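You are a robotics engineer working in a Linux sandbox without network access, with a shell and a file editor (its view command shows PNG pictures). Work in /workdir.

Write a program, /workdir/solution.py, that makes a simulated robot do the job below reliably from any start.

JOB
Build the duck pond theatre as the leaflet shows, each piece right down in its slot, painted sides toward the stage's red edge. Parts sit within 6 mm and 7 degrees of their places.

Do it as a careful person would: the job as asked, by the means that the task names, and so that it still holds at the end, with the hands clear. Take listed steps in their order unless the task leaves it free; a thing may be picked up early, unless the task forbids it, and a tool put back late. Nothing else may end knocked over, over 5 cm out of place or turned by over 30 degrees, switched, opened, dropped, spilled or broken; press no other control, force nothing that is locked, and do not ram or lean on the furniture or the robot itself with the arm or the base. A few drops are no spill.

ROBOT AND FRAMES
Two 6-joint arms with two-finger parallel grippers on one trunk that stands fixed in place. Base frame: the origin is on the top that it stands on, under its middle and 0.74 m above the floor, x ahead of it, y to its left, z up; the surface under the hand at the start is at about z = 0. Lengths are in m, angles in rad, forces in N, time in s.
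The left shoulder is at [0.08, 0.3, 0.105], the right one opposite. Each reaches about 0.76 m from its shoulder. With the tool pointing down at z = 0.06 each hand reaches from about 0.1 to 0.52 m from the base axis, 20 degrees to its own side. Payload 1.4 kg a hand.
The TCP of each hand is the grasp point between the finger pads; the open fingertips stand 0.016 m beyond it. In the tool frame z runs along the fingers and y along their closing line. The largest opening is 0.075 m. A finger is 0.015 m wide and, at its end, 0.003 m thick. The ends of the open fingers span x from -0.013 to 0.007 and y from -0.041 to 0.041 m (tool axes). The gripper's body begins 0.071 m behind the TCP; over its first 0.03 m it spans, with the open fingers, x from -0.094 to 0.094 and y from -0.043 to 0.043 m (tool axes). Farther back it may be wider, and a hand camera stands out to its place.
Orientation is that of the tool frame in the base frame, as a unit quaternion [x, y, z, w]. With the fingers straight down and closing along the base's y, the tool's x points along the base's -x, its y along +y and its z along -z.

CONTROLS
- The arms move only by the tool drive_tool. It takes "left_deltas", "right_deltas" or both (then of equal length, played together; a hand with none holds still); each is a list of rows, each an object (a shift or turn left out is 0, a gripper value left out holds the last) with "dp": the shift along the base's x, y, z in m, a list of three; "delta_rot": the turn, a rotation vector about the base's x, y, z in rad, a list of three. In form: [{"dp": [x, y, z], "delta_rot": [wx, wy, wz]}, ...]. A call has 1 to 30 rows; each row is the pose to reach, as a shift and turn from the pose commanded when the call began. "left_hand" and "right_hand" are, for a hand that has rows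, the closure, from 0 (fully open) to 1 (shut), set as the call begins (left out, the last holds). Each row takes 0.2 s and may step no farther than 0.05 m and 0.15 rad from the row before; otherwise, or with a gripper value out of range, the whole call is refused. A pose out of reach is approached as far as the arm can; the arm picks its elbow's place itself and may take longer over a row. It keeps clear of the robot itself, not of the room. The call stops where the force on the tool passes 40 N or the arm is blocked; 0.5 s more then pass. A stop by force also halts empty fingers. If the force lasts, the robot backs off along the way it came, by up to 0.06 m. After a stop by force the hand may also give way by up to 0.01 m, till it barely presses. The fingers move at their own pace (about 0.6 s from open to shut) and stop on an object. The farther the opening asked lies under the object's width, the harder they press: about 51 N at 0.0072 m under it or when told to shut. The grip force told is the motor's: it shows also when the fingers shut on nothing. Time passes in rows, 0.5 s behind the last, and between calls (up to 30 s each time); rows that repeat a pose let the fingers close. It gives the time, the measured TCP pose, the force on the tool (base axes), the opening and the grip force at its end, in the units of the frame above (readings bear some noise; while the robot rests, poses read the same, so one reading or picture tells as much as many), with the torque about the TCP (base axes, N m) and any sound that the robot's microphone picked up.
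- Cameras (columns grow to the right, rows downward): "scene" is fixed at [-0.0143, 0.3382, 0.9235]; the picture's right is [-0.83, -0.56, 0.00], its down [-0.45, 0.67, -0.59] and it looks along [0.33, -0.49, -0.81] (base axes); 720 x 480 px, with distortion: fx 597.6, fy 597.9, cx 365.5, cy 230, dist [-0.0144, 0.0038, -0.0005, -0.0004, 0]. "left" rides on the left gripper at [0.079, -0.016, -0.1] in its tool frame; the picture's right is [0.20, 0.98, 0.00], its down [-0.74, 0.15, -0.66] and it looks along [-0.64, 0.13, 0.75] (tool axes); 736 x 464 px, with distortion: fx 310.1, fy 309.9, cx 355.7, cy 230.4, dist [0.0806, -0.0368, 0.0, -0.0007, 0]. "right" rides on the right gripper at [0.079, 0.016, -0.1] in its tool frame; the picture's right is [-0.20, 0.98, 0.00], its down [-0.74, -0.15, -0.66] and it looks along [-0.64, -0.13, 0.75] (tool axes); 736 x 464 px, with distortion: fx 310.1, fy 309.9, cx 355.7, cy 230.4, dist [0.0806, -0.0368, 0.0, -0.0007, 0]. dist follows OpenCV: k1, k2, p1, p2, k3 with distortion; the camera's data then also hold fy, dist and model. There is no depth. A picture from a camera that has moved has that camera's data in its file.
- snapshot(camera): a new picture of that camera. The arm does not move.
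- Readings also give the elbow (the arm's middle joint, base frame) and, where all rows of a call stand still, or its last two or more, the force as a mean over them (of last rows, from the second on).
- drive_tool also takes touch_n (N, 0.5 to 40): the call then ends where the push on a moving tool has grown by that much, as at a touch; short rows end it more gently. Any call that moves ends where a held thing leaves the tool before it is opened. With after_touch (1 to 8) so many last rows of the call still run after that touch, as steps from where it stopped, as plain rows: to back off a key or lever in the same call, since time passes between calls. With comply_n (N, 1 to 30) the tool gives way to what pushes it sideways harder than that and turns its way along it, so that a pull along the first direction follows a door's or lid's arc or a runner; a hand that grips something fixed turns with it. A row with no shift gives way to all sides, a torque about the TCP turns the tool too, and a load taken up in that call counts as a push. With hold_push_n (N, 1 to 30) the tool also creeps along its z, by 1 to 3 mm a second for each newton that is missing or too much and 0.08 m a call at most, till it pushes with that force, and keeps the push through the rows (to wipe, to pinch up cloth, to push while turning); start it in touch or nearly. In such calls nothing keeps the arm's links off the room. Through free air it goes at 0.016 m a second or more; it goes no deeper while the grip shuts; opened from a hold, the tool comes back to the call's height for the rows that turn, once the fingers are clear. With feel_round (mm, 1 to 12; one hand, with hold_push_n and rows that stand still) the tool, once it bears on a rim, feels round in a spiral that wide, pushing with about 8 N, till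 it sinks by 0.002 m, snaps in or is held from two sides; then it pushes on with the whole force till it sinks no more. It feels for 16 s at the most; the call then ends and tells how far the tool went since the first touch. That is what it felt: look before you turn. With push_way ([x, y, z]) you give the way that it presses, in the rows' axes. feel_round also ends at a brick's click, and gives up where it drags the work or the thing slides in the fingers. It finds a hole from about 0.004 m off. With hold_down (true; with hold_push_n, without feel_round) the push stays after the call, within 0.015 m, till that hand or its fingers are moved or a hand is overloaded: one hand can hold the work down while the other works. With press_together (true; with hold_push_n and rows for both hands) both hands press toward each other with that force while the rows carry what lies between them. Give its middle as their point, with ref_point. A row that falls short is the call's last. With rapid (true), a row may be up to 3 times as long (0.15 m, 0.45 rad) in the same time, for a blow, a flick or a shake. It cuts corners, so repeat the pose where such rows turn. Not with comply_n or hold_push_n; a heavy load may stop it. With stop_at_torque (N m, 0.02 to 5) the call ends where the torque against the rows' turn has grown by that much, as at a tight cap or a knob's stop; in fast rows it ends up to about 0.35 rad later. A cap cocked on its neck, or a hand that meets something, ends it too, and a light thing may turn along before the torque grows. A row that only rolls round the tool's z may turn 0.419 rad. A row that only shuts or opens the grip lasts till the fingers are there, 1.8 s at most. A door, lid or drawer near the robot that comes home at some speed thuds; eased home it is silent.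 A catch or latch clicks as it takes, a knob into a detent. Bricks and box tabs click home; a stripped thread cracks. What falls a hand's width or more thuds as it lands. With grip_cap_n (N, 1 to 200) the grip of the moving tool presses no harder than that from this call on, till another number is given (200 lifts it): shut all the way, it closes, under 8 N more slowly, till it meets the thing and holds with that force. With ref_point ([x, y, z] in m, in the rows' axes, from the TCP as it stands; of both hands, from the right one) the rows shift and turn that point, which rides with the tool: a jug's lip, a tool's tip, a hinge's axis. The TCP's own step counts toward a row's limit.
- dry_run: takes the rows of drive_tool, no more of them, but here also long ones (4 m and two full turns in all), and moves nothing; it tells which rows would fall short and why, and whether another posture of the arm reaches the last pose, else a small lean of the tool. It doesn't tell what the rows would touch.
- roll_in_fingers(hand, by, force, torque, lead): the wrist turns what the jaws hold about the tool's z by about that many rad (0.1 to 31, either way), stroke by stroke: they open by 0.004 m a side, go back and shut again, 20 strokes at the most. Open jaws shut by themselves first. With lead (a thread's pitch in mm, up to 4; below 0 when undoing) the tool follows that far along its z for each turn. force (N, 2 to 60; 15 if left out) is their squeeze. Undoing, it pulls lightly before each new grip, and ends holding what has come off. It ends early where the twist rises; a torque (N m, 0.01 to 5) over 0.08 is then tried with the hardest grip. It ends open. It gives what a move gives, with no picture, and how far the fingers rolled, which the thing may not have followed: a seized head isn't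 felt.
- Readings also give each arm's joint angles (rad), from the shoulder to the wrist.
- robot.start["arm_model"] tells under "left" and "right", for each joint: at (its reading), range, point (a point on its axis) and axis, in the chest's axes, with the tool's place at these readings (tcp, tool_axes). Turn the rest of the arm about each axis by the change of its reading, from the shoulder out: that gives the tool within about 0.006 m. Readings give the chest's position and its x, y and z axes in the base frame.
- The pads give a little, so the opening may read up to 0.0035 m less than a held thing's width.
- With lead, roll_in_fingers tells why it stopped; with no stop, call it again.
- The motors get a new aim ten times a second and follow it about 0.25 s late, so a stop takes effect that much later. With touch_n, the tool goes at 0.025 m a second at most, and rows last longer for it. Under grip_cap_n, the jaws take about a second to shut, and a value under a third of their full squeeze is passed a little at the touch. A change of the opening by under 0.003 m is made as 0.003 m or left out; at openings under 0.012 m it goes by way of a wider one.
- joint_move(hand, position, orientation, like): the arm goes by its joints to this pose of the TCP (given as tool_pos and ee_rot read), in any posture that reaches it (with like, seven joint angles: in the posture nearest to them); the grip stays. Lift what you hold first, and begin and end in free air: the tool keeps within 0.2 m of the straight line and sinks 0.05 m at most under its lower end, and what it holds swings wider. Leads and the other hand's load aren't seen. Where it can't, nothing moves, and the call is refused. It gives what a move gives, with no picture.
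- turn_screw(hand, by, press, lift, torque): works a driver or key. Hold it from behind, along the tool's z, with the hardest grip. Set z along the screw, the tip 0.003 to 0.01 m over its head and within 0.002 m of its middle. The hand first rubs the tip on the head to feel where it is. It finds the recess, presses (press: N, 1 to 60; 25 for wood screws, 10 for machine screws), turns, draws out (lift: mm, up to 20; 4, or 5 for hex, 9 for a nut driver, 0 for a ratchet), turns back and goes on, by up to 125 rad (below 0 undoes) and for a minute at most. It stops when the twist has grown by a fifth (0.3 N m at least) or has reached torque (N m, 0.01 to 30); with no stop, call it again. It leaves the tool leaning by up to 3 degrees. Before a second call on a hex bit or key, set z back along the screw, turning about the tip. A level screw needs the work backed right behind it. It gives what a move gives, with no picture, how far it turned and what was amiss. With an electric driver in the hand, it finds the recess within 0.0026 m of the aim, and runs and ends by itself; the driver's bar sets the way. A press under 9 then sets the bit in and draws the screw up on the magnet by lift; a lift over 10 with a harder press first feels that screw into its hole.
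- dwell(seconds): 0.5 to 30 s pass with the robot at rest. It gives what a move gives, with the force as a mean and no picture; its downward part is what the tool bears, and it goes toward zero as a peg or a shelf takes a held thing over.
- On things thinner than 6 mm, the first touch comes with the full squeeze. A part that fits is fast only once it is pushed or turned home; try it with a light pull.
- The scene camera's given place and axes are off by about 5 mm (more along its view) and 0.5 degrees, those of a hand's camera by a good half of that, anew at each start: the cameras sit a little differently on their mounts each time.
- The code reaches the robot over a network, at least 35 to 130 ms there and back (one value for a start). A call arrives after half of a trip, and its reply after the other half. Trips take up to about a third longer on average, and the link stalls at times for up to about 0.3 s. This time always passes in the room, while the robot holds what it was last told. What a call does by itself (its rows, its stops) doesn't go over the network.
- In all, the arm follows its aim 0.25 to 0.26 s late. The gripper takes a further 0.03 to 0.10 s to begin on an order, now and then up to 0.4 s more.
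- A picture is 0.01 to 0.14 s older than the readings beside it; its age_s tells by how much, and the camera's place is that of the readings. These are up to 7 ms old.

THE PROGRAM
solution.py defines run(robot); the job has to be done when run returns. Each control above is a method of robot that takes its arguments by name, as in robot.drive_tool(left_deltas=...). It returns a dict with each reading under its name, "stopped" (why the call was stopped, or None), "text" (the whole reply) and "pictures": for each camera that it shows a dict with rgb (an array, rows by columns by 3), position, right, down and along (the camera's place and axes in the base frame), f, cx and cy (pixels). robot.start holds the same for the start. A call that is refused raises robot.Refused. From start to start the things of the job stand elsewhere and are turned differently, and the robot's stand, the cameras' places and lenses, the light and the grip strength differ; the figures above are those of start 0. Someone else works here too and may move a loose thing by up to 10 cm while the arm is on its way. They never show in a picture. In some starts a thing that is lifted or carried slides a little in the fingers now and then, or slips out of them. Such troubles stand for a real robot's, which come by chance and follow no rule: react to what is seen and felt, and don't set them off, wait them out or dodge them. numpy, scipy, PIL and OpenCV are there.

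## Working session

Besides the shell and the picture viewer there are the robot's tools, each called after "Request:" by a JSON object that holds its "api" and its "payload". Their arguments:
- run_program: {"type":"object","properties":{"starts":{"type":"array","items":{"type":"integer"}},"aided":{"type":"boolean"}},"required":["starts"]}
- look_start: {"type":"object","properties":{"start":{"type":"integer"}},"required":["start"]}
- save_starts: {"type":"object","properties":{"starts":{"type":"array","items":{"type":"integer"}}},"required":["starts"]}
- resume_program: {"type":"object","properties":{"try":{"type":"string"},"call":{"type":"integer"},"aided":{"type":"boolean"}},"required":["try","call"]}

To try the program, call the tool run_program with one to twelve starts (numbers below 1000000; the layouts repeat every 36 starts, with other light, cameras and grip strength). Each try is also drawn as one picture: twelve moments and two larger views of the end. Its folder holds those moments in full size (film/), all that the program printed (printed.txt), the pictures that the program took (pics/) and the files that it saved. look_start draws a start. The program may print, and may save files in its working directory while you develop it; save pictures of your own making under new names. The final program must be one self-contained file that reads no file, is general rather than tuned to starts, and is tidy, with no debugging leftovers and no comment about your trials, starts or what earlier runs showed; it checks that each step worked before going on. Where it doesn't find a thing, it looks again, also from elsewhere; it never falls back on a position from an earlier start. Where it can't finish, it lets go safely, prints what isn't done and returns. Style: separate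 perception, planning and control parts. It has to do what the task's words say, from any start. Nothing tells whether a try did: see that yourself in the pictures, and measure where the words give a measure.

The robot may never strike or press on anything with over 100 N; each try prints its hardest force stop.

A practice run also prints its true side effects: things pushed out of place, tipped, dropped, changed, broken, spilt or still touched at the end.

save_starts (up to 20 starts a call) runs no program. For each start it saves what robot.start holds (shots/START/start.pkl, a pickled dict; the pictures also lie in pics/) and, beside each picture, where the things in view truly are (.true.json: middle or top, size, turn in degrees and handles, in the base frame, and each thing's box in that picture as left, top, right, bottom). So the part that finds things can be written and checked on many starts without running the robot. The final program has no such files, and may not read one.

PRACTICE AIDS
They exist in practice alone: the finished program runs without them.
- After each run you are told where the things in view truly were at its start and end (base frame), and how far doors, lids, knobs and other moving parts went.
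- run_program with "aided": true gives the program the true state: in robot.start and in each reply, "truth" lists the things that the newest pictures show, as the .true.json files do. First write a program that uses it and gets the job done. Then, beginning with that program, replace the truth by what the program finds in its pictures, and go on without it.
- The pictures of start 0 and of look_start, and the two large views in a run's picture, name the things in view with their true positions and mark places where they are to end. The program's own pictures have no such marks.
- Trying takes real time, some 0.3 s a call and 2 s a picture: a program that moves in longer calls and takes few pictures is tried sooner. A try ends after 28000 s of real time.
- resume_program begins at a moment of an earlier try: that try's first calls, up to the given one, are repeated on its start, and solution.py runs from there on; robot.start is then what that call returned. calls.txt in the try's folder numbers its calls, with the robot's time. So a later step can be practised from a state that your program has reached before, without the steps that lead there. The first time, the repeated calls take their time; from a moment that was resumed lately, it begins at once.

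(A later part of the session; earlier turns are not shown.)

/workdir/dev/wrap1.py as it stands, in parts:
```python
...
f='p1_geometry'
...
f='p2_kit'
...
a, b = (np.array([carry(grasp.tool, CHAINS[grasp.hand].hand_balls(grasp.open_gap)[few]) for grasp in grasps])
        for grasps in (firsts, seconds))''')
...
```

Request:
{"api": "run_program", "payload": {"starts": [799998,800002,800007,800008,799999,800000,800006,800011,800019,800023]}}

```text
start 799998: the program ran to its end; ended at 1555 s after 646 calls; force stops 0; side effects: none; picture: runs/030_start799998/film.png
truly, at the start (base frame, m): sky flat middle [0.505, 0.157, 0.088], turned -90.0 degrees; hill flat middle [0.509, -0.377, 0.056], turned -90.0 degrees; apple tree middle [0.439, 0.212, 0.073], turned -90.0 degrees; cherry tree middle [0.439, 0.102, 0.073], turned -90.0 degrees; long wave strip middle [0.439, -0.377, 0.032], turned -90.0 degrees; mother duck middle [0.369, 0.211, 0.046], turned -90.0 degrees; duckling middle [0.369, 0.096, 0.034], turned -90.0 degrees; duckling middle [0.369, -0.314, 0.034], turned -90.0 degrees; short wave strip middle [0.304, 0.157, 0.026], turned -90.0 degrees; reed clump middle [0.369, -0.385, 0.046], turned -90.0 degrees; reed clump middle [0.369, -0.45, 0.046], turned -90.0 degrees; card sun middle [0.246, 0.157, 0.059], turned -90.0 degrees; curtain pillar middle [0.304, -0.332, 0.087], turned -90.0 degrees; curtain pillar middle [0.304, -0.422, 0.087], turned -90.0 degrees; star arch middle [0.548, -0.073, 0.02], turned 91.0 degrees; theatre board middle [0.374, -0.11, 0.03], turned -90.0 degrees
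truly, at the end (base frame, m): sky flat middle [0.409, -0.11, 0.093], turned -90.0 degrees; hill flat middle [0.381, -0.11, 0.061], turned -90.0 degrees; apple tree middle [0.353, -0.045, 0.078], turned -90.0 degrees; cherry tree middle [0.353, -0.177, 0.078], turned -90.0 degrees; long wave strip middle [0.325, -0.109, 0.037], turned -90.0 degrees; mother duck middle [0.297, -0.066, 0.051], turned -90.0 degrees; duckling middle [0.297, -0.125, 0.039], turned -90.0 degrees; duckling middle [0.297, -0.169, 0.039], turned -90.0 degrees; short wave strip middle [0.269, -0.11, 0.031], turned -90.0 degrees; reed clump middle [0.269, -0.034, 0.051], turned -90.0 degrees; reed clump middle [0.269, -0.187, 0.051], turned -90.0 degrees; card sun middle [0.409, -0.162, 0.161], turned -89.0 degrees; curtain pillar middle [0.243, -0.003, 0.092], turned -90.0 degrees; curtain pillar middle [0.243, -0.219, 0.092], turned -90.0 degrees; star arch middle [0.243, -0.11, 0.177], turned -90.0 degrees
The theatre is built.

start 800002: the program ran to its end; ended at 1781 s after 687 calls; force stops 0; side effects: none; picture: runs/030_start800002/film.png
truly, at the start (base frame, m): sky flat middle [0.509, 0.157, 0.088], turned -90.0 degrees; hill flat middle [0.509, -0.377, 0.056], turned -90.0 degrees; apple tree middle [0.439, 0.212, 0.073], turned -90.0 degrees; cherry tree middle [0.439, 0.102, 0.073], turned -90.0 degrees; long wave strip middle [0.439, -0.377, 0.032], turned -90.0 degrees; mother duck middle [0.369, 0.211, 0.046], turned -90.0 degrees; duckling middle [0.369, 0.096, 0.034], turned -90.0 degrees; duckling middle [0.369, -0.314, 0.034], turned -90.0 degrees; short wave strip middle [0.304, 0.157, 0.026], turned -90.0 degrees; reed clump middle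 [0.369, -0.385, 0.046], turned -90.0 degrees; reed clump middle [0.369, -0.45, 0.046], turned -90.0 degrees; card sun middle [0.246, 0.157, 0.059], turned -90.0 degrees; curtain pillar middle [0.304, -0.332, 0.087], turned -91.0 degrees; curtain pillar middle [0.304, -0.422, 0.087], turned -90.0 degrees; star arch middle [0.554, -0.284, 0.01], turned 90.0 degrees; theatre board middle [0.374, -0.11, 0.03], turned -90.0 degrees
truly, at the end (base frame, m): sky flat middle [0.409, -0.11, 0.093], turned -90.0 degrees; hill flat middle [0.381, -0.11, 0.061], turned -90.0 degrees; apple tree middle [0.356, -0.043, 0.078], turned -90.0 degrees; cherry tree middle [0.353, -0.177, 0.078], turned -90.0 degrees; long wave strip middle [0.325, -0.11, 0.037], turned -90.0 degrees; mother duck middle [0.297, -0.066, 0.051], turned -90.0 degrees; duckling middle [0.297, -0.125, 0.039], turned -90.0 degrees; duckling middle [0.297, -0.169, 0.039], turned -90.0 degrees; short wave strip middle [0.269, -0.11, 0.031], turned -90.0 degrees; reed clump middle [0.269, -0.033, 0.051], turned -91.0 degrees; card sun middle [0.408, -0.162, 0.161], turned -90.0 degrees; curtain pillar middle [0.243, -0.003, 0.092], turned -90.0 degrees; curtain pillar middle [0.243, -0.218, 0.092], turned -89.0 degrees; star arch middle [0.243, -0.111, 0.177], turned -90.0 degrees
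A step failed: the arch is not where it was
A step failed: the right arm does not reach
The theatre is built.

start 800007: the program ran to its end; ended at 1438 s after 586 calls; force stops 0; side effects: none; picture: runs/030_start800007/film.png
truly, at the start (base frame, m): sky flat middle [0.459, 0.107, 0.088], turned -90.0 degrees; hill flat middle [0.459, -0.427, 0.056], turned -90.0 degrees; apple tree middle [0.389, 0.162, 0.073], turned -90.0 degrees; cherry tree middle [0.389, 0.052, 0.073], turned -90.0 degrees; long wave strip middle [0.389, -0.427, 0.032], turned -90.0 degrees; mother duck middle [0.319, 0.161, 0.046], turned -90.0 degrees; duckling middle [0.319, 0.046, 0.034], turned -90.0 degrees; duckling middle [0.319, -0.364, 0.034], turned -90.0 degrees; short wave strip middle [0.254, 0.107, 0.026], turned -90.0 degrees; reed clump middle [0.319, -0.435, 0.046], turned -90.0 degrees; reed clump middle [0.319, -0.5, 0.046], turned -90.0 degrees; card sun middle [0.196, 0.107, 0.059], turned -90.0 degrees; curtain pillar middle [0.254, -0.382, 0.087], turned -90.0 degrees; curtain pillar middle [0.254, -0.472, 0.087], turned -90.0 degrees; star arch middle [0.498, -0.288, 0.02], turned -92.0 degrees
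truly, at the end (base frame, m): sky flat middle [0.359, -0.16, 0.093], turned -90.0 degrees; hill flat middle [0.331, -0.16, 0.061], turned -90.0 degrees; apple tree middle [0.306, -0.094, 0.078], turned -90.0 degrees; cherry tree middle [0.303, -0.226, 0.078], turned -90.0 degrees; long wave strip middle [0.275, -0.161, 0.037], turned -90.0 degrees; mother duck middle [0.247, -0.117, 0.051], turned -90.0 degrees; duckling middle [0.247, -0.175, 0.039], turned -90.0 degrees; duckling middle [0.247, -0.219, 0.039], turned -90.0 degrees; short wave strip middle [0.219, -0.16, 0.031], turned -90.0 degrees; reed clump middle [0.219, -0.084, 0.051], turned -92.0 degrees; reed clump middle [0.219, -0.236, 0.051], turned -90.0 degrees; card sun middle [0.359, -0.212, 0.161], turned -90.0 degrees; curtain pillar middle [0.193, -0.052, 0.092], turned -90.0 degrees; curtain pillar middle [0.193, -0.268, 0.092], turned -90.0 degrees; star arch middle [0.193, -0.161, 0.177], turned -90.0 degrees
The theatre is built.

start 800008: the program ran to its end; ended at 1553 s after 635 calls; force stops 0; side effects: none; picture: runs/030_start800008/film.png
truly, at the start (base frame, m): sky flat middle [0.459, 0.107, 0.088], turned -90.0 degrees; hill flat middle [0.459, -0.427, 0.056], turned -90.0 degrees; apple tree middle [0.389, 0.162, 0.073], turned -90.0 degrees; cherry tree middle [0.389, 0.052, 0.073], turned -90.0 degrees; long wave strip middle [0.389, -0.427, 0.032], turned -90.0 degrees; mother duck middle [0.319, 0.161, 0.046], turned -90.0 degrees; duckling middle [0.319, 0.046, 0.034], turned -90.0 degrees; duckling middle [0.319, -0.364, 0.034], turned -90.0 degrees; short wave strip middle [0.254, 0.107, 0.026], turned -90.0 degrees; reed clump middle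 [0.319, -0.435, 0.046], turned -90.0 degrees; reed clump middle [0.319, -0.5, 0.046], turned -90.0 degrees; card sun middle [0.196, 0.107, 0.059], turned -90.0 degrees; curtain pillar middle [0.254, -0.382, 0.087], turned -90.0 degrees; curtain pillar middle [0.254, -0.472, 0.087], turned -90.0 degrees; star arch middle [0.471, -0.176, 0.029], turned -88.0 degrees
truly, at the end (base frame, m): sky flat middle [0.359, -0.16, 0.093], turned -90.0 degrees; hill flat middle [0.331, -0.16, 0.061], turned -90.0 degrees; apple tree middle [0.306, -0.095, 0.078], turned -90.0 degrees; cherry tree middle [0.303, -0.227, 0.078], turned -90.0 degrees; long wave strip middle [0.275, -0.159, 0.037], turned -90.0 degrees; mother duck middle [0.247, -0.116, 0.051], turned -90.0 degrees; duckling middle [0.247, -0.175, 0.039], turned -90.0 degrees; duckling middle [0.247, -0.219, 0.039], turned -90.0 degrees; short wave strip middle [0.219, -0.16, 0.031], turned -90.0 degrees; reed clump middle [0.219, -0.084, 0.051], turned -90.0 degrees; reed clump middle [0.219, -0.237, 0.051], turned -90.0 degrees; card sun middle [0.359, -0.212, 0.161], turned -90.0 degrees; curtain pillar middle [0.193, -0.052, 0.092], turned -90.0 degrees; curtain pillar middle [0.193, -0.268, 0.092], turned -90.0 degrees; star arch middle [0.193, -0.16, 0.177], turned -90.0 degrees
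The theatre is built.

start 799999: the program ran to its end; ended at 1719 s after 669 calls; force stops 0; side effects: none; picture: runs/030_start799999/film.png
truly, at the start (base frame, m): sky flat middle [0.459, 0.057, 0.088], turned -90.0 degrees; hill flat middle [0.459, -0.477, 0.056], turned -90.0 degrees; apple tree middle [0.389, 0.112, 0.073], turned -90.0 degrees; cherry tree middle [0.389, 0.002, 0.073], turned -90.0 degrees; long wave strip middle [0.389, -0.477, 0.032], turned -90.0 degrees; mother duck middle [0.319, 0.111, 0.046], turned -90.0 degrees; duckling middle [0.319, -0.004, 0.034], turned -90.0 degrees; duckling middle [0.319, -0.414, 0.034], turned -90.0 degrees; short wave strip middle [0.254, 0.057, 0.026], turned -90.0 degrees; reed clump middle [0.319, -0.485, 0.046], turned -90.0 degrees; reed clump middle [0.319, -0.55, 0.046], turned -90.0 degrees; card sun middle [0.196, 0.057, 0.059], turned -90.0 degrees; curtain pillar middle [0.254, -0.432, 0.087], turned -90.0 degrees; curtain pillar middle [0.254, -0.522, 0.087], turned -90.0 degrees; star arch middle [0.439, -0.21, 0.029], turned -90.0 degrees; theatre stage middle [0.277, -0.21, 0.019], turned -90.0 degrees
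truly, at the end (base frame, m): sky flat middle [0.359, -0.211, 0.093], turned -90.0 degrees; hill flat middle [0.331, -0.21, 0.061], turned -90.0 degrees; apple tree middle [0.303, -0.144, 0.078], turned -90.0 degrees; cherry tree middle [0.306, -0.277, 0.078], turned -90.0 degrees; long wave strip middle [0.275, -0.21, 0.037], turned -90.0 degrees; mother duck middle [0.247, -0.166, 0.051], turned -90.0 degrees; short wave strip middle [0.219, -0.21, 0.031], turned -90.0 degrees; reed clump middle [0.219, -0.135, 0.051], turned -90.0 degrees; reed clump middle [0.219, -0.286, 0.051], turned -90.0 degrees; card sun middle [0.359, -0.262, 0.161], turned -90.0 degrees; curtain pillar middle [0.193, -0.103, 0.092], turned -90.0 degrees; curtain pillar middle [0.193, -0.319, 0.092], turned -90.0 degrees; star arch middle [0.193, -0.211, 0.177], turned -90.0 degrees; theatre stage middle [0.276, -0.21, 0.019], turned -90.0 degrees; theatre board middle [0.324, -0.21, 0.03], turned -90.0 degrees
A step failed: the right pillar is not where it was
A step failed: the right pillar is not where it was
The theatre is built.

start 800000: the program ran to its end; ended at 1455 s after 620 calls; force stops 0; side effects: none; picture: runs/030_start800000/film.png
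truly, at the start (base frame, m): sky flat middle [0.509, 0.107, 0.088], turned -90.0 degrees; hill flat middle [0.509, -0.427, 0.056], turned -90.0 degrees; apple tree middle [0.439, 0.162, 0.073], turned -90.0 degrees; cherry tree middle [0.439, 0.052, 0.073], turned -90.0 degrees; long wave strip middle [0.439, -0.427, 0.032], turned -90.0 degrees; mother duck middle [0.369, 0.161, 0.046], turned -90.0 degrees; duckling middle [0.369, 0.046, 0.034], turned -90.0 degrees; duckling middle [0.369, -0.364, 0.034], turned -90.0 degrees; short wave strip middle [0.304, 0.107, 0.026], turned -90.0 degrees; reed clump middle [0.369, -0.435, 0.046], turned -90.0 degrees; reed clump middle [0.369, -0.5, 0.046], turned -90.0 degrees; card sun middle [0.246, 0.107, 0.059], turned -90.0 degrees; curtain pillar middle [0.304, -0.382, 0.087], turned -90.0 degrees; curtain pillar middle [0.304, -0.472, 0.087], turned -90.0 degrees; star arch middle [0.489, -0.16, 0.029], turned -90.0 degrees; theatre stage middle [0.326, -0.16, 0.019], turned -90.0 degrees
truly, at the end (base frame, m): sky flat middle [0.409, -0.16, 0.093], turned -90.0 degrees; hill flat middle [0.381, -0.16, 0.061], turned -90.0 degrees; apple tree middle [0.353, -0.094, 0.078], turned -90.0 degrees; cherry tree middle [0.353, -0.226, 0.078], turned -90.0 degrees; long wave strip middle [0.325, -0.16, 0.037], turned -90.0 degrees; mother duck middle [0.297, -0.116, 0.051], turned -90.0 degrees; duckling middle [0.297, -0.175, 0.039], turned -90.0 degrees; duckling middle [0.297, -0.219, 0.039], turned -90.0 degrees; short wave strip middle [0.269, -0.16, 0.031], turned -90.0 degrees; reed clump middle [0.269, -0.084, 0.051], turned -90.0 degrees; reed clump middle [0.269, -0.236, 0.051], turned -90.0 degrees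; card sun middle [0.409, -0.211, 0.161], turned -90.0 degrees; curtain pillar middle [0.243, -0.052, 0.092], turned -90.0 degrees; curtain pillar middle [0.243, -0.268, 0.092], turned -89.0 degrees; star arch middle [0.243, -0.16, 0.177], turned -90.0 degrees
The theatre is built.

start 800006: the program ran to its end; ended at 1656 s after 638 calls; force stops 0; side effects: none; picture: runs/030_start800006/film.png
truly, at the start (base frame, m): sky flat middle [0.459, 0.107, 0.088], turned -90.0 degrees; hill flat middle [0.459, -0.427, 0.056], turned -90.0 degrees; apple tree middle [0.389, 0.162, 0.073], turned -90.0 degrees; cherry tree middle [0.389, 0.052, 0.073], turned -90.0 degrees; long wave strip middle [0.389, -0.427, 0.032], turned -90.0 degrees; mother duck middle [0.319, 0.161, 0.046], turned -90.0 degrees; duckling middle [0.319, 0.046, 0.034], turned -90.0 degrees; duckling middle [0.319, -0.364, 0.034], turned -90.0 degrees; short wave strip middle [0.254, 0.107, 0.026], turned -90.0 degrees; reed clump middle [0.319, -0.435, 0.046], turned -90.0 degrees; reed clump middle [0.319, -0.5, 0.046], turned -90.0 degrees; card sun middle [0.196, 0.107, 0.059], turned -90.0 degrees; curtain pillar middle [0.254, -0.382, 0.087], turned -90.0 degrees; curtain pillar middle [0.254, -0.472, 0.087], turned -90.0 degrees; star arch middle [0.439, -0.16, 0.029], turned -90.0 degrees
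truly, at the end (base frame, m): sky flat middle [0.359, -0.16, 0.093], turned -90.0 degrees; hill flat middle [0.331, -0.16, 0.061], turned -90.0 degrees; apple tree middle [0.303, -0.095, 0.078], turned -90.0 degrees; cherry tree middle [0.303, -0.226, 0.078], turned -90.0 degrees; long wave strip middle [0.275, -0.16, 0.037], turned -90.0 degrees; mother duck middle [0.247, -0.116, 0.051], turned -90.0 degrees; duckling middle [0.247, -0.175, 0.039], turned -90.0 degrees; duckling middle [0.247, -0.219, 0.039], turned -90.0 degrees; short wave strip middle [0.219, -0.16, 0.031], turned -90.0 degrees; reed clump middle [0.219, -0.083, 0.051], turned -92.0 degrees; reed clump middle [0.219, -0.236, 0.051], turned -91.0 degrees; card sun middle [0.359, -0.212, 0.161], turned -90.0 degrees; curtain pillar middle [0.193, -0.052, 0.092], turned -90.0 degrees; curtain pillar middle [0.193, -0.268, 0.092], turned -89.0 degrees; star arch middle [0.193, -0.16, 0.177], turned -90.0 degrees
A step failed: the right pillar is not where it was
A step failed: the right pillar is not where it was
The theatre is built.

start 800011: the program ran to its end; ended at 1616 s after 644 calls; force stops 0; side effects: none; picture: runs/030_start800011/film.png
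truly, at the start (base frame, m): sky flat middle [0.459, 0.107, 0.088], turned -90.0 degrees; hill flat middle [0.459, -0.427, 0.056], turned -90.0 degrees; apple tree middle [0.389, 0.162, 0.073], turned -90.0 degrees; cherry tree middle [0.389, 0.052, 0.073], turned -90.0 degrees; long wave strip middle [0.389, -0.427, 0.032], turned -90.0 degrees; mother duck middle [0.319, 0.161, 0.046], turned -90.0 degrees; duckling middle [0.319, 0.046, 0.034], turned -90.0 degrees; duckling middle [0.319, -0.364, 0.034], turned -90.0 degrees; short wave strip middle [0.254, 0.107, 0.026], turned -90.0 degrees; reed clump middle [0.319, -0.435, 0.046], turned -90.0 degrees; reed clump middle [0.319, -0.5, 0.046], turned -90.0 degrees; card sun middle [0.196, 0.107, 0.059], turned -90.0 degrees; curtain pillar middle [0.254, -0.382, 0.087], turned -90.0 degrees; curtain pillar middle [0.254, -0.472, 0.087], turned -90.0 degrees; star arch middle [0.439, -0.16, 0.029], turned -90.0 degrees
truly, at the end (base frame, m): sky flat middle [0.359, -0.161, 0.093], turned -90.0 degrees; hill flat middle [0.331, -0.161, 0.061], turned -90.0 degrees; apple tree middle [0.306, -0.094, 0.078], turned -90.0 degrees; cherry tree middle [0.303, -0.227, 0.078], turned -90.0 degrees; long wave strip middle [0.275, -0.16, 0.037], turned -90.0 degrees; mother duck middle [0.247, -0.116, 0.051], turned -90.0 degrees; duckling middle [0.247, -0.175, 0.039], turned -90.0 degrees; duckling middle [0.247, -0.219, 0.039], turned -90.0 degrees; short wave strip middle [0.219, -0.16, 0.031], turned -90.0 degrees; reed clump middle [0.219, -0.084, 0.051], turned -90.0 degrees; reed clump middle [0.219, -0.236, 0.051], turned -90.0 degrees; card sun middle [0.358, -0.213, 0.161], turned -90.0 degrees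; curtain pillar middle [0.193, -0.052, 0.092], turned -91.0 degrees; curtain pillar middle [0.193, -0.269, 0.092], turned -89.0 degrees; star arch middle [0.193, -0.161, 0.177], turned -90.0 degrees
A step failed: the right pillar is not where it was
A step failed: the right pillar is not where it was
The theatre is built.

start 800019: the program ran to its end; ended at 1562 s after 620 calls; force stops 0; side effects: none; picture: runs/030_start800019/film.png
truly, at the start (base frame, m): sky flat middle [0.459, 0.107, 0.088], turned -90.0 degrees; hill flat middle [0.459, -0.427, 0.056], turned -90.0 degrees; apple tree middle [0.389, 0.162, 0.073], turned -90.0 degrees; cherry tree middle [0.389, 0.052, 0.073], turned -90.0 degrees; long wave strip middle [0.389, -0.427, 0.032], turned -90.0 degrees; mother duck middle [0.319, 0.161, 0.046], turned -90.0 degrees; duckling middle [0.319, 0.046, 0.034], turned -90.0 degrees; duckling middle [0.319, -0.364, 0.034], turned -90.0 degrees; short wave strip middle [0.254, 0.107, 0.026], turned -90.0 degrees; reed clump middle [0.319, -0.435, 0.046], turned -90.0 degrees; reed clump middle [0.319, -0.5, 0.046], turned -90.0 degrees; card sun middle [0.196, 0.107, 0.059], turned -90.0 degrees; curtain pillar middle [0.254, -0.382, 0.087], turned -90.0 degrees; curtain pillar middle [0.254, -0.472, 0.087], turned -90.0 degrees; star arch middle [0.439, -0.16, 0.029], turned -90.0 degrees
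truly, at the end (base frame, m): sky flat middle [0.359, -0.16, 0.093], turned -90.0 degrees; hill flat middle [0.331, -0.161, 0.061], turned -90.0 degrees; apple tree middle [0.303, -0.094, 0.078], turned -90.0 degrees; cherry tree middle [0.303, -0.227, 0.078], turned -90.0 degrees; long wave strip middle [0.275, -0.161, 0.037], turned -90.0 degrees; mother duck middle [0.247, -0.116, 0.051], turned -90.0 degrees; duckling middle [0.247, -0.175, 0.039], turned -90.0 degrees; duckling middle [0.247, -0.219, 0.039], turned -90.0 degrees; short wave strip middle [0.219, -0.161, 0.031], turned -90.0 degrees; reed clump middle [0.219, -0.084, 0.051], turned -90.0 degrees; reed clump middle [0.219, -0.236, 0.051], turned -90.0 degrees; card sun middle [0.359, -0.212, 0.161], turned -90.0 degrees; curtain pillar middle [0.193, -0.052, 0.092], turned -90.0 degrees; curtain pillar middle [0.193, -0.269, 0.092], turned -89.0 degrees; star arch middle [0.193, -0.161, 0.177], turned -90.0 degrees
A step failed: the right pillar is not where it was
The theatre is built.

start 800023: the program ran to its end; ended at 1410 s after 587 calls; force stops 0; side effects: none; picture: runs/030_start800023/film.png
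truly, at the start (base frame, m): sky flat middle [0.509, 0.157, 0.088], turned -90.0 degrees; hill flat middle [0.509, -0.377, 0.056], turned -90.0 degrees; apple tree middle [0.439, 0.212, 0.073], turned -90.0 degrees; cherry tree middle [0.439, 0.102, 0.073], turned -90.0 degrees; long wave strip middle [0.439, -0.377, 0.032], turned -90.0 degrees; mother duck middle [0.369, 0.211, 0.046], turned -90.0 degrees; duckling middle [0.369, 0.096, 0.034], turned -90.0 degrees; duckling middle [0.369, -0.314, 0.034], turned -90.0 degrees; short wave strip middle [0.304, 0.157, 0.026], turned -90.0 degrees; reed clump middle [0.369, -0.385, 0.046], turned -90.0 degrees; reed clump middle [0.369, -0.45, 0.046], turned -90.0 degrees; card sun middle [0.246, 0.157, 0.059], turned -90.0 degrees; curtain pillar middle [0.304, -0.332, 0.087], turned -90.0 degrees; curtain pillar middle [0.304, -0.422, 0.087], turned -90.0 degrees; star arch middle [0.489, -0.11, 0.029], turned -90.0 degrees; theatre board middle [0.374, -0.11, 0.03], turned -90.0 degrees
truly, at the end (base frame, m): sky flat middle [0.409, -0.111, 0.093], turned -90.0 degrees; hill flat middle [0.381, -0.109, 0.061], turned -90.0 degrees; apple tree middle [0.353, -0.045, 0.078], turned -90.0 degrees; cherry tree middle [0.353, -0.176, 0.078], turned -90.0 degrees; long wave strip middle [0.325, -0.11, 0.037], turned -90.0 degrees; mother duck middle [0.297, -0.066, 0.051], turned -90.0 degrees; duckling middle [0.297, -0.125, 0.039], turned -90.0 degrees; duckling middle [0.297, -0.169, 0.039], turned -90.0 degrees; short wave strip middle [0.269, -0.11, 0.031], turned -90.0 degrees; reed clump middle [0.269, -0.035, 0.051], turned -90.0 degrees; reed clump middle [0.269, -0.186, 0.051], turned -91.0 degrees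; card sun middle [0.409, -0.162, 0.161], turned -89.0 degrees; curtain pillar middle [0.243, -0.003, 0.092], turned -89.0 degrees; curtain pillar middle [0.243, -0.219, 0.092], turned -90.0 degrees; star arch middle [0.243, -0.11, 0.177], turned -90.0 degrees
The theatre is built.
```

View /workdir/runs/030_start799999/film.png

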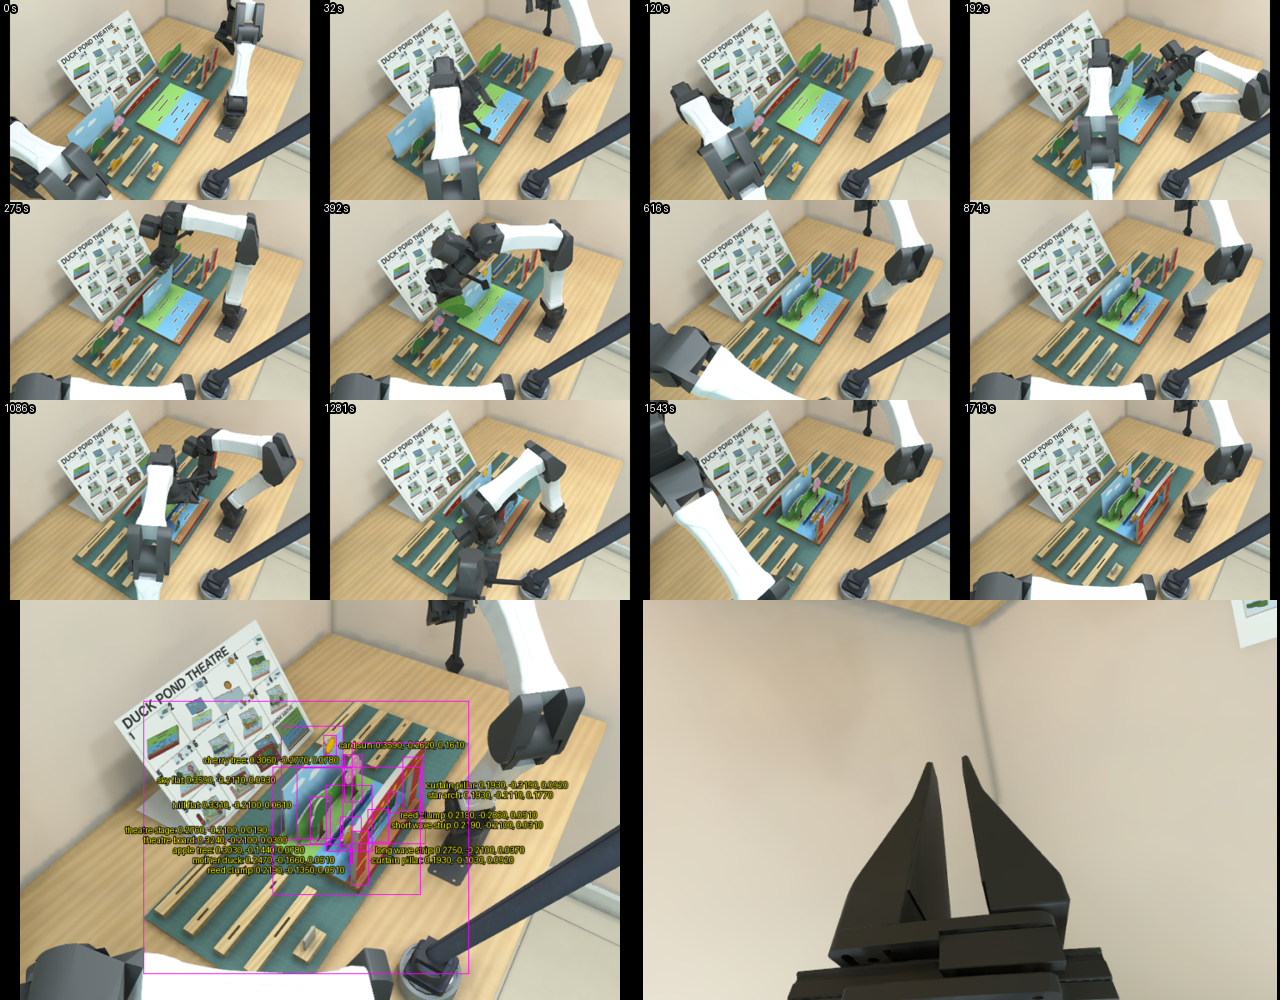

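View /workdir/runs/030_start800002/film.png

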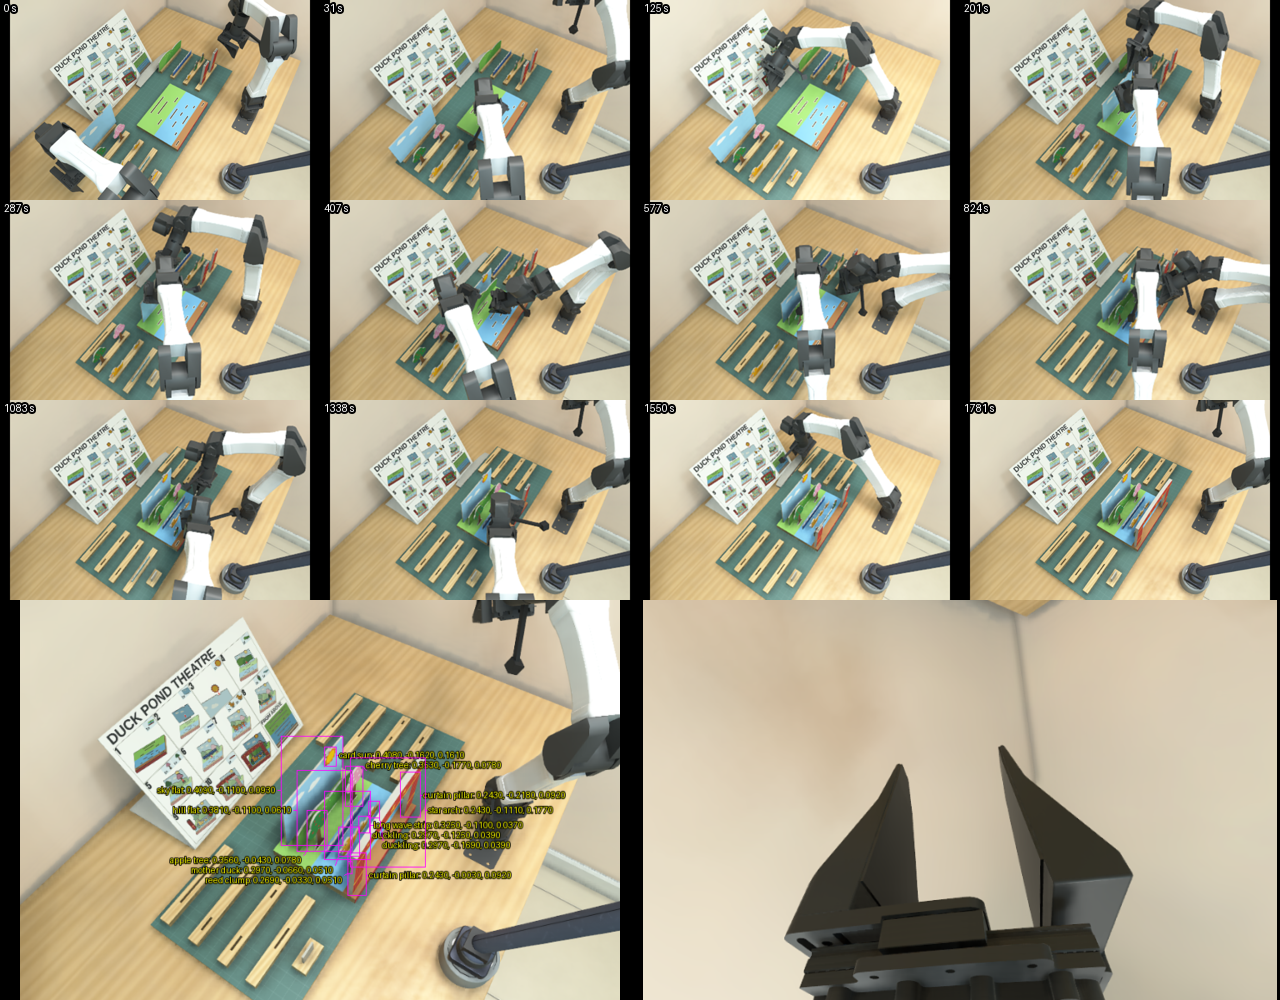

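```bash
cd /workdir; cp solution.py dev/final_030.py; ls runs/030_start800006 runs/030_start800006/pics | head -30; ls runs/030_start800006/pics | wc -l; sed -n 470,560p runs/030_start800006/calls.txt | cut -c1-150; df -h /workdir | tail -1
```

```text
runs/030_start800006:
calls.txt
film
film.png
pics
printed.txt
solution.py

runs/030_start800006/pics:
000_left.json
000_left.png
000_right.json
000_right.png
000_scene.json
000_scene.png
001_scene.json
001_scene.png
002_left.json
002_left.png
003_right.json
003_right.png
005_left.json
005_left.png
011_right.json
011_right.png
015_scene.json
015_scene.png
018_left.json
018_left.png
020_left.json
542
470 1163.0 s snapshot
471 1166.3 s drive_tool
472 1166.5 s snapshot
473 1169.3 s drive_tool
474 1171.9 s drive_tool
475 1172.1 s snapshot
476 1180.0 s drive_tool
477 1183.1 s drive_tool
478 1189.3 s drive_tool
479 1189.4 s snapshot
480 1189.9 s snapshot
481 1192.2 s drive_tool
482 1192.3 s snapshot
483 1192.7 s snapshot
484 1196.7 s drive_tool
485 1196.9 s snapshot
486 1200.3 s drive_tool
487 1200.5 s snapshot
488 1203.9 s drive_tool
489 1204.0 s snapshot
490 1207.5 s drive_tool
491 1207.6 s snapshot
492 1211.1 s drive_tool
493 1211.2 s snapshot
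494 1213.1 s drive_tool
495 1214.9 s drive_tool
496 1215.1 s snapshot
497 1215.5 s snapshot
498 1217.3 s drive_tool
499 1221.6 s drive_tool
500 1221.7 s snapshot
501 1222.2 s snapshot
502 1228.4 s drive_tool
503 1236.6 s drive_tool
504 1237.4 s drive_tool
505 1237.5 s snapshot
506 1244.9 s drive_tool
507 1246.6 s drive_tool
508 1251.1 s drive_tool
509 1251.2 s snapshot
510 1256.4 s drive_tool
511 1256.6 s snapshot
512 1264.2 s drive_tool
513 1264.3 s snapshot
514 1276.0 s drive_tool
515 1278.4 s drive_tool
516 1278.5 s snapshot
517 1291.6 s drive_tool
518 1295.3 s drive_tool
519 1295.4 s snapshot
520 1300.5 s drive_tool
521 1300.6 s snapshot
522 1308.4 s drive_tool
523 1308.6 s snapshot
524 1318.4 s drive_tool
525 1318.5 s snapshot
526 1330.4 s drive_tool
527 1330.5 s snapshot
528 1334.3 s drive_tool
529 1337.3 s drive_tool
530 1337.5 s snapshot
531 1341.6 s drive_tool
532 1343.6 s drive_tool
533 1346.5 s drive_tool
534 1346.6 s snapshot
535 1351.2 s drive_tool
536 1360.1 s drive_tool
537 1362.1 s drive_tool
538 1362.2 s snapshot
539 1362.8 s snapshot
540 1366.5 s drive_tool
541 1366.6 s snapshot
542 1367.1 s snapshot
543 1371.2 s drive_tool
544 1371.3 s snapshot
545 1375.5 s drive_tool
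546 1375.6 s snapshot
547 1378.1 s drive_tool
548 1380.2 s drive_tool
549 1380.3 s snapshot
550 1380.7 s snapshot
551 1383.3 s drive_tool
552 1386.4 s drive_tool
553 1386.5 s snapshot
554 1386.9 s snapshot
555 1391.3 s drive_tool
556 1395.7 s drive_tool
557 1395.8 s snapshot
558 1403.2 s drive_tool
559 1408.3 s drive_tool
560 1408.5 s snapshot
/dev/vda        252G   21G   61G  26% /
```

```bash
cd /workdir; python3 - <<'E'
import cv2,glob,numpy as np
def grid(ims,c):
    while len(ims)%c: ims.append(ims[0]*0)
    return np.vstack([np.hstack(ims[i:i+c]) for i in range(0,len(ims),c)])
def rd(f):
    im=cv2.resize(cv2.imread(f),(736,464))
    if 'scene' not in f: im=np.ascontiguousarray(im[::-1,::-1])
    cv2.putText(im,f.split('/')[1][-6:]+' '+f.split('/')[-1],(5,20),0,0.6,(255,0,255),2); return im
ims=[]
for s in (799999,800002):
    ims+=[rd(f) for f in sorted(glob.glob(f'runs/030_start{s}/pics/*.png'))[-2:]]
cv2.imwrite('pics/a.png',grid(ims,2))
cv2.imwrite('pics/b.png',grid([rd(glob.glob(f'runs/030_start800006/pics/{n}_*.png')[0]) for n in (509,511,519,521,527,530)],2))
E
```

```text
Traceback (most recent call last):
  File "<stdin>", line 13, in <module>
IndexError: list index out of range
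```

```bash
cd /workdir; ls runs/030_start800006/pics | grep png | sed -n '200,240p' | tr '\n' ' '; ls runs/030_start799999/pics | grep png | tail -4
```

```text
511_right.png 514_left.png 519_right.png 522_right.png 525_right.png 529_left.png 530_right.png 532_left.png 533_right.png 535_right.png 537_right.png 539_right.png 541_right.png 543_right.png 546_left.png 547_right.png 550_left.png 551_right.png 556_left.png 560_right.png 562_scene.png 564_right.png 567_right.png 570_right.png 572_scene.png 574_right.png 576_right.png 578_right.png 581_right.png 585_right.png 589_left.png 590_right.png 592_left.png 593_right.png 596_right.png 598_right.png 601_left.png 602_right.png 605_left.png 606_right.png 609_left.png 711_left.png
715_right.png
718_left.png
722_right.png
```

```bash
cd /workdir; cat > dev/pv.py <<'E'
import cv2,glob,numpy as np,sys
def grid(ims,c):
    while len(ims)%c: ims.append(ims[0]*0)
    return np.vstack([np.hstack(ims[i:i+c]) for i in range(0,len(ims),c)])
def rd(f):
    im=cv2.resize(cv2.imread(f),(736,464))
    if 'scene' not in f: im=np.ascontiguousarray(im[::-1,::-1])
    cv2.putText(im,f.split('/')[1][-6:]+' '+f.split('/')[-1],(5,20),0,0.6,(255,0,255),2); return im
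out=sys.argv[1]; ims=[]
for a in sys.argv[3:]:
    d,ns=a.split(':'); fs=sorted(glob.glob(f'runs/{d.replace(".","_start")}/pics/*.png'),key=lambda f:int(f.split('/')[-1].split('_')[0]))
    for n in map(int,ns.split(',')): ims.append(rd(fs[n] if n<0 else [f for f in fs if int(f.split('/')[-1].split('_')[0])>=n][0]))
cv2.imwrite(f'pics/{out}.png',grid(ims,int(sys.argv[2])))
E
python3 dev/pv.py a 2 030.799999:-2,-1 030.800002:-2,-1; python3 dev/pv.py b 2 030.800006:560,564,570,578,581,585
```

```text
(no output)
```

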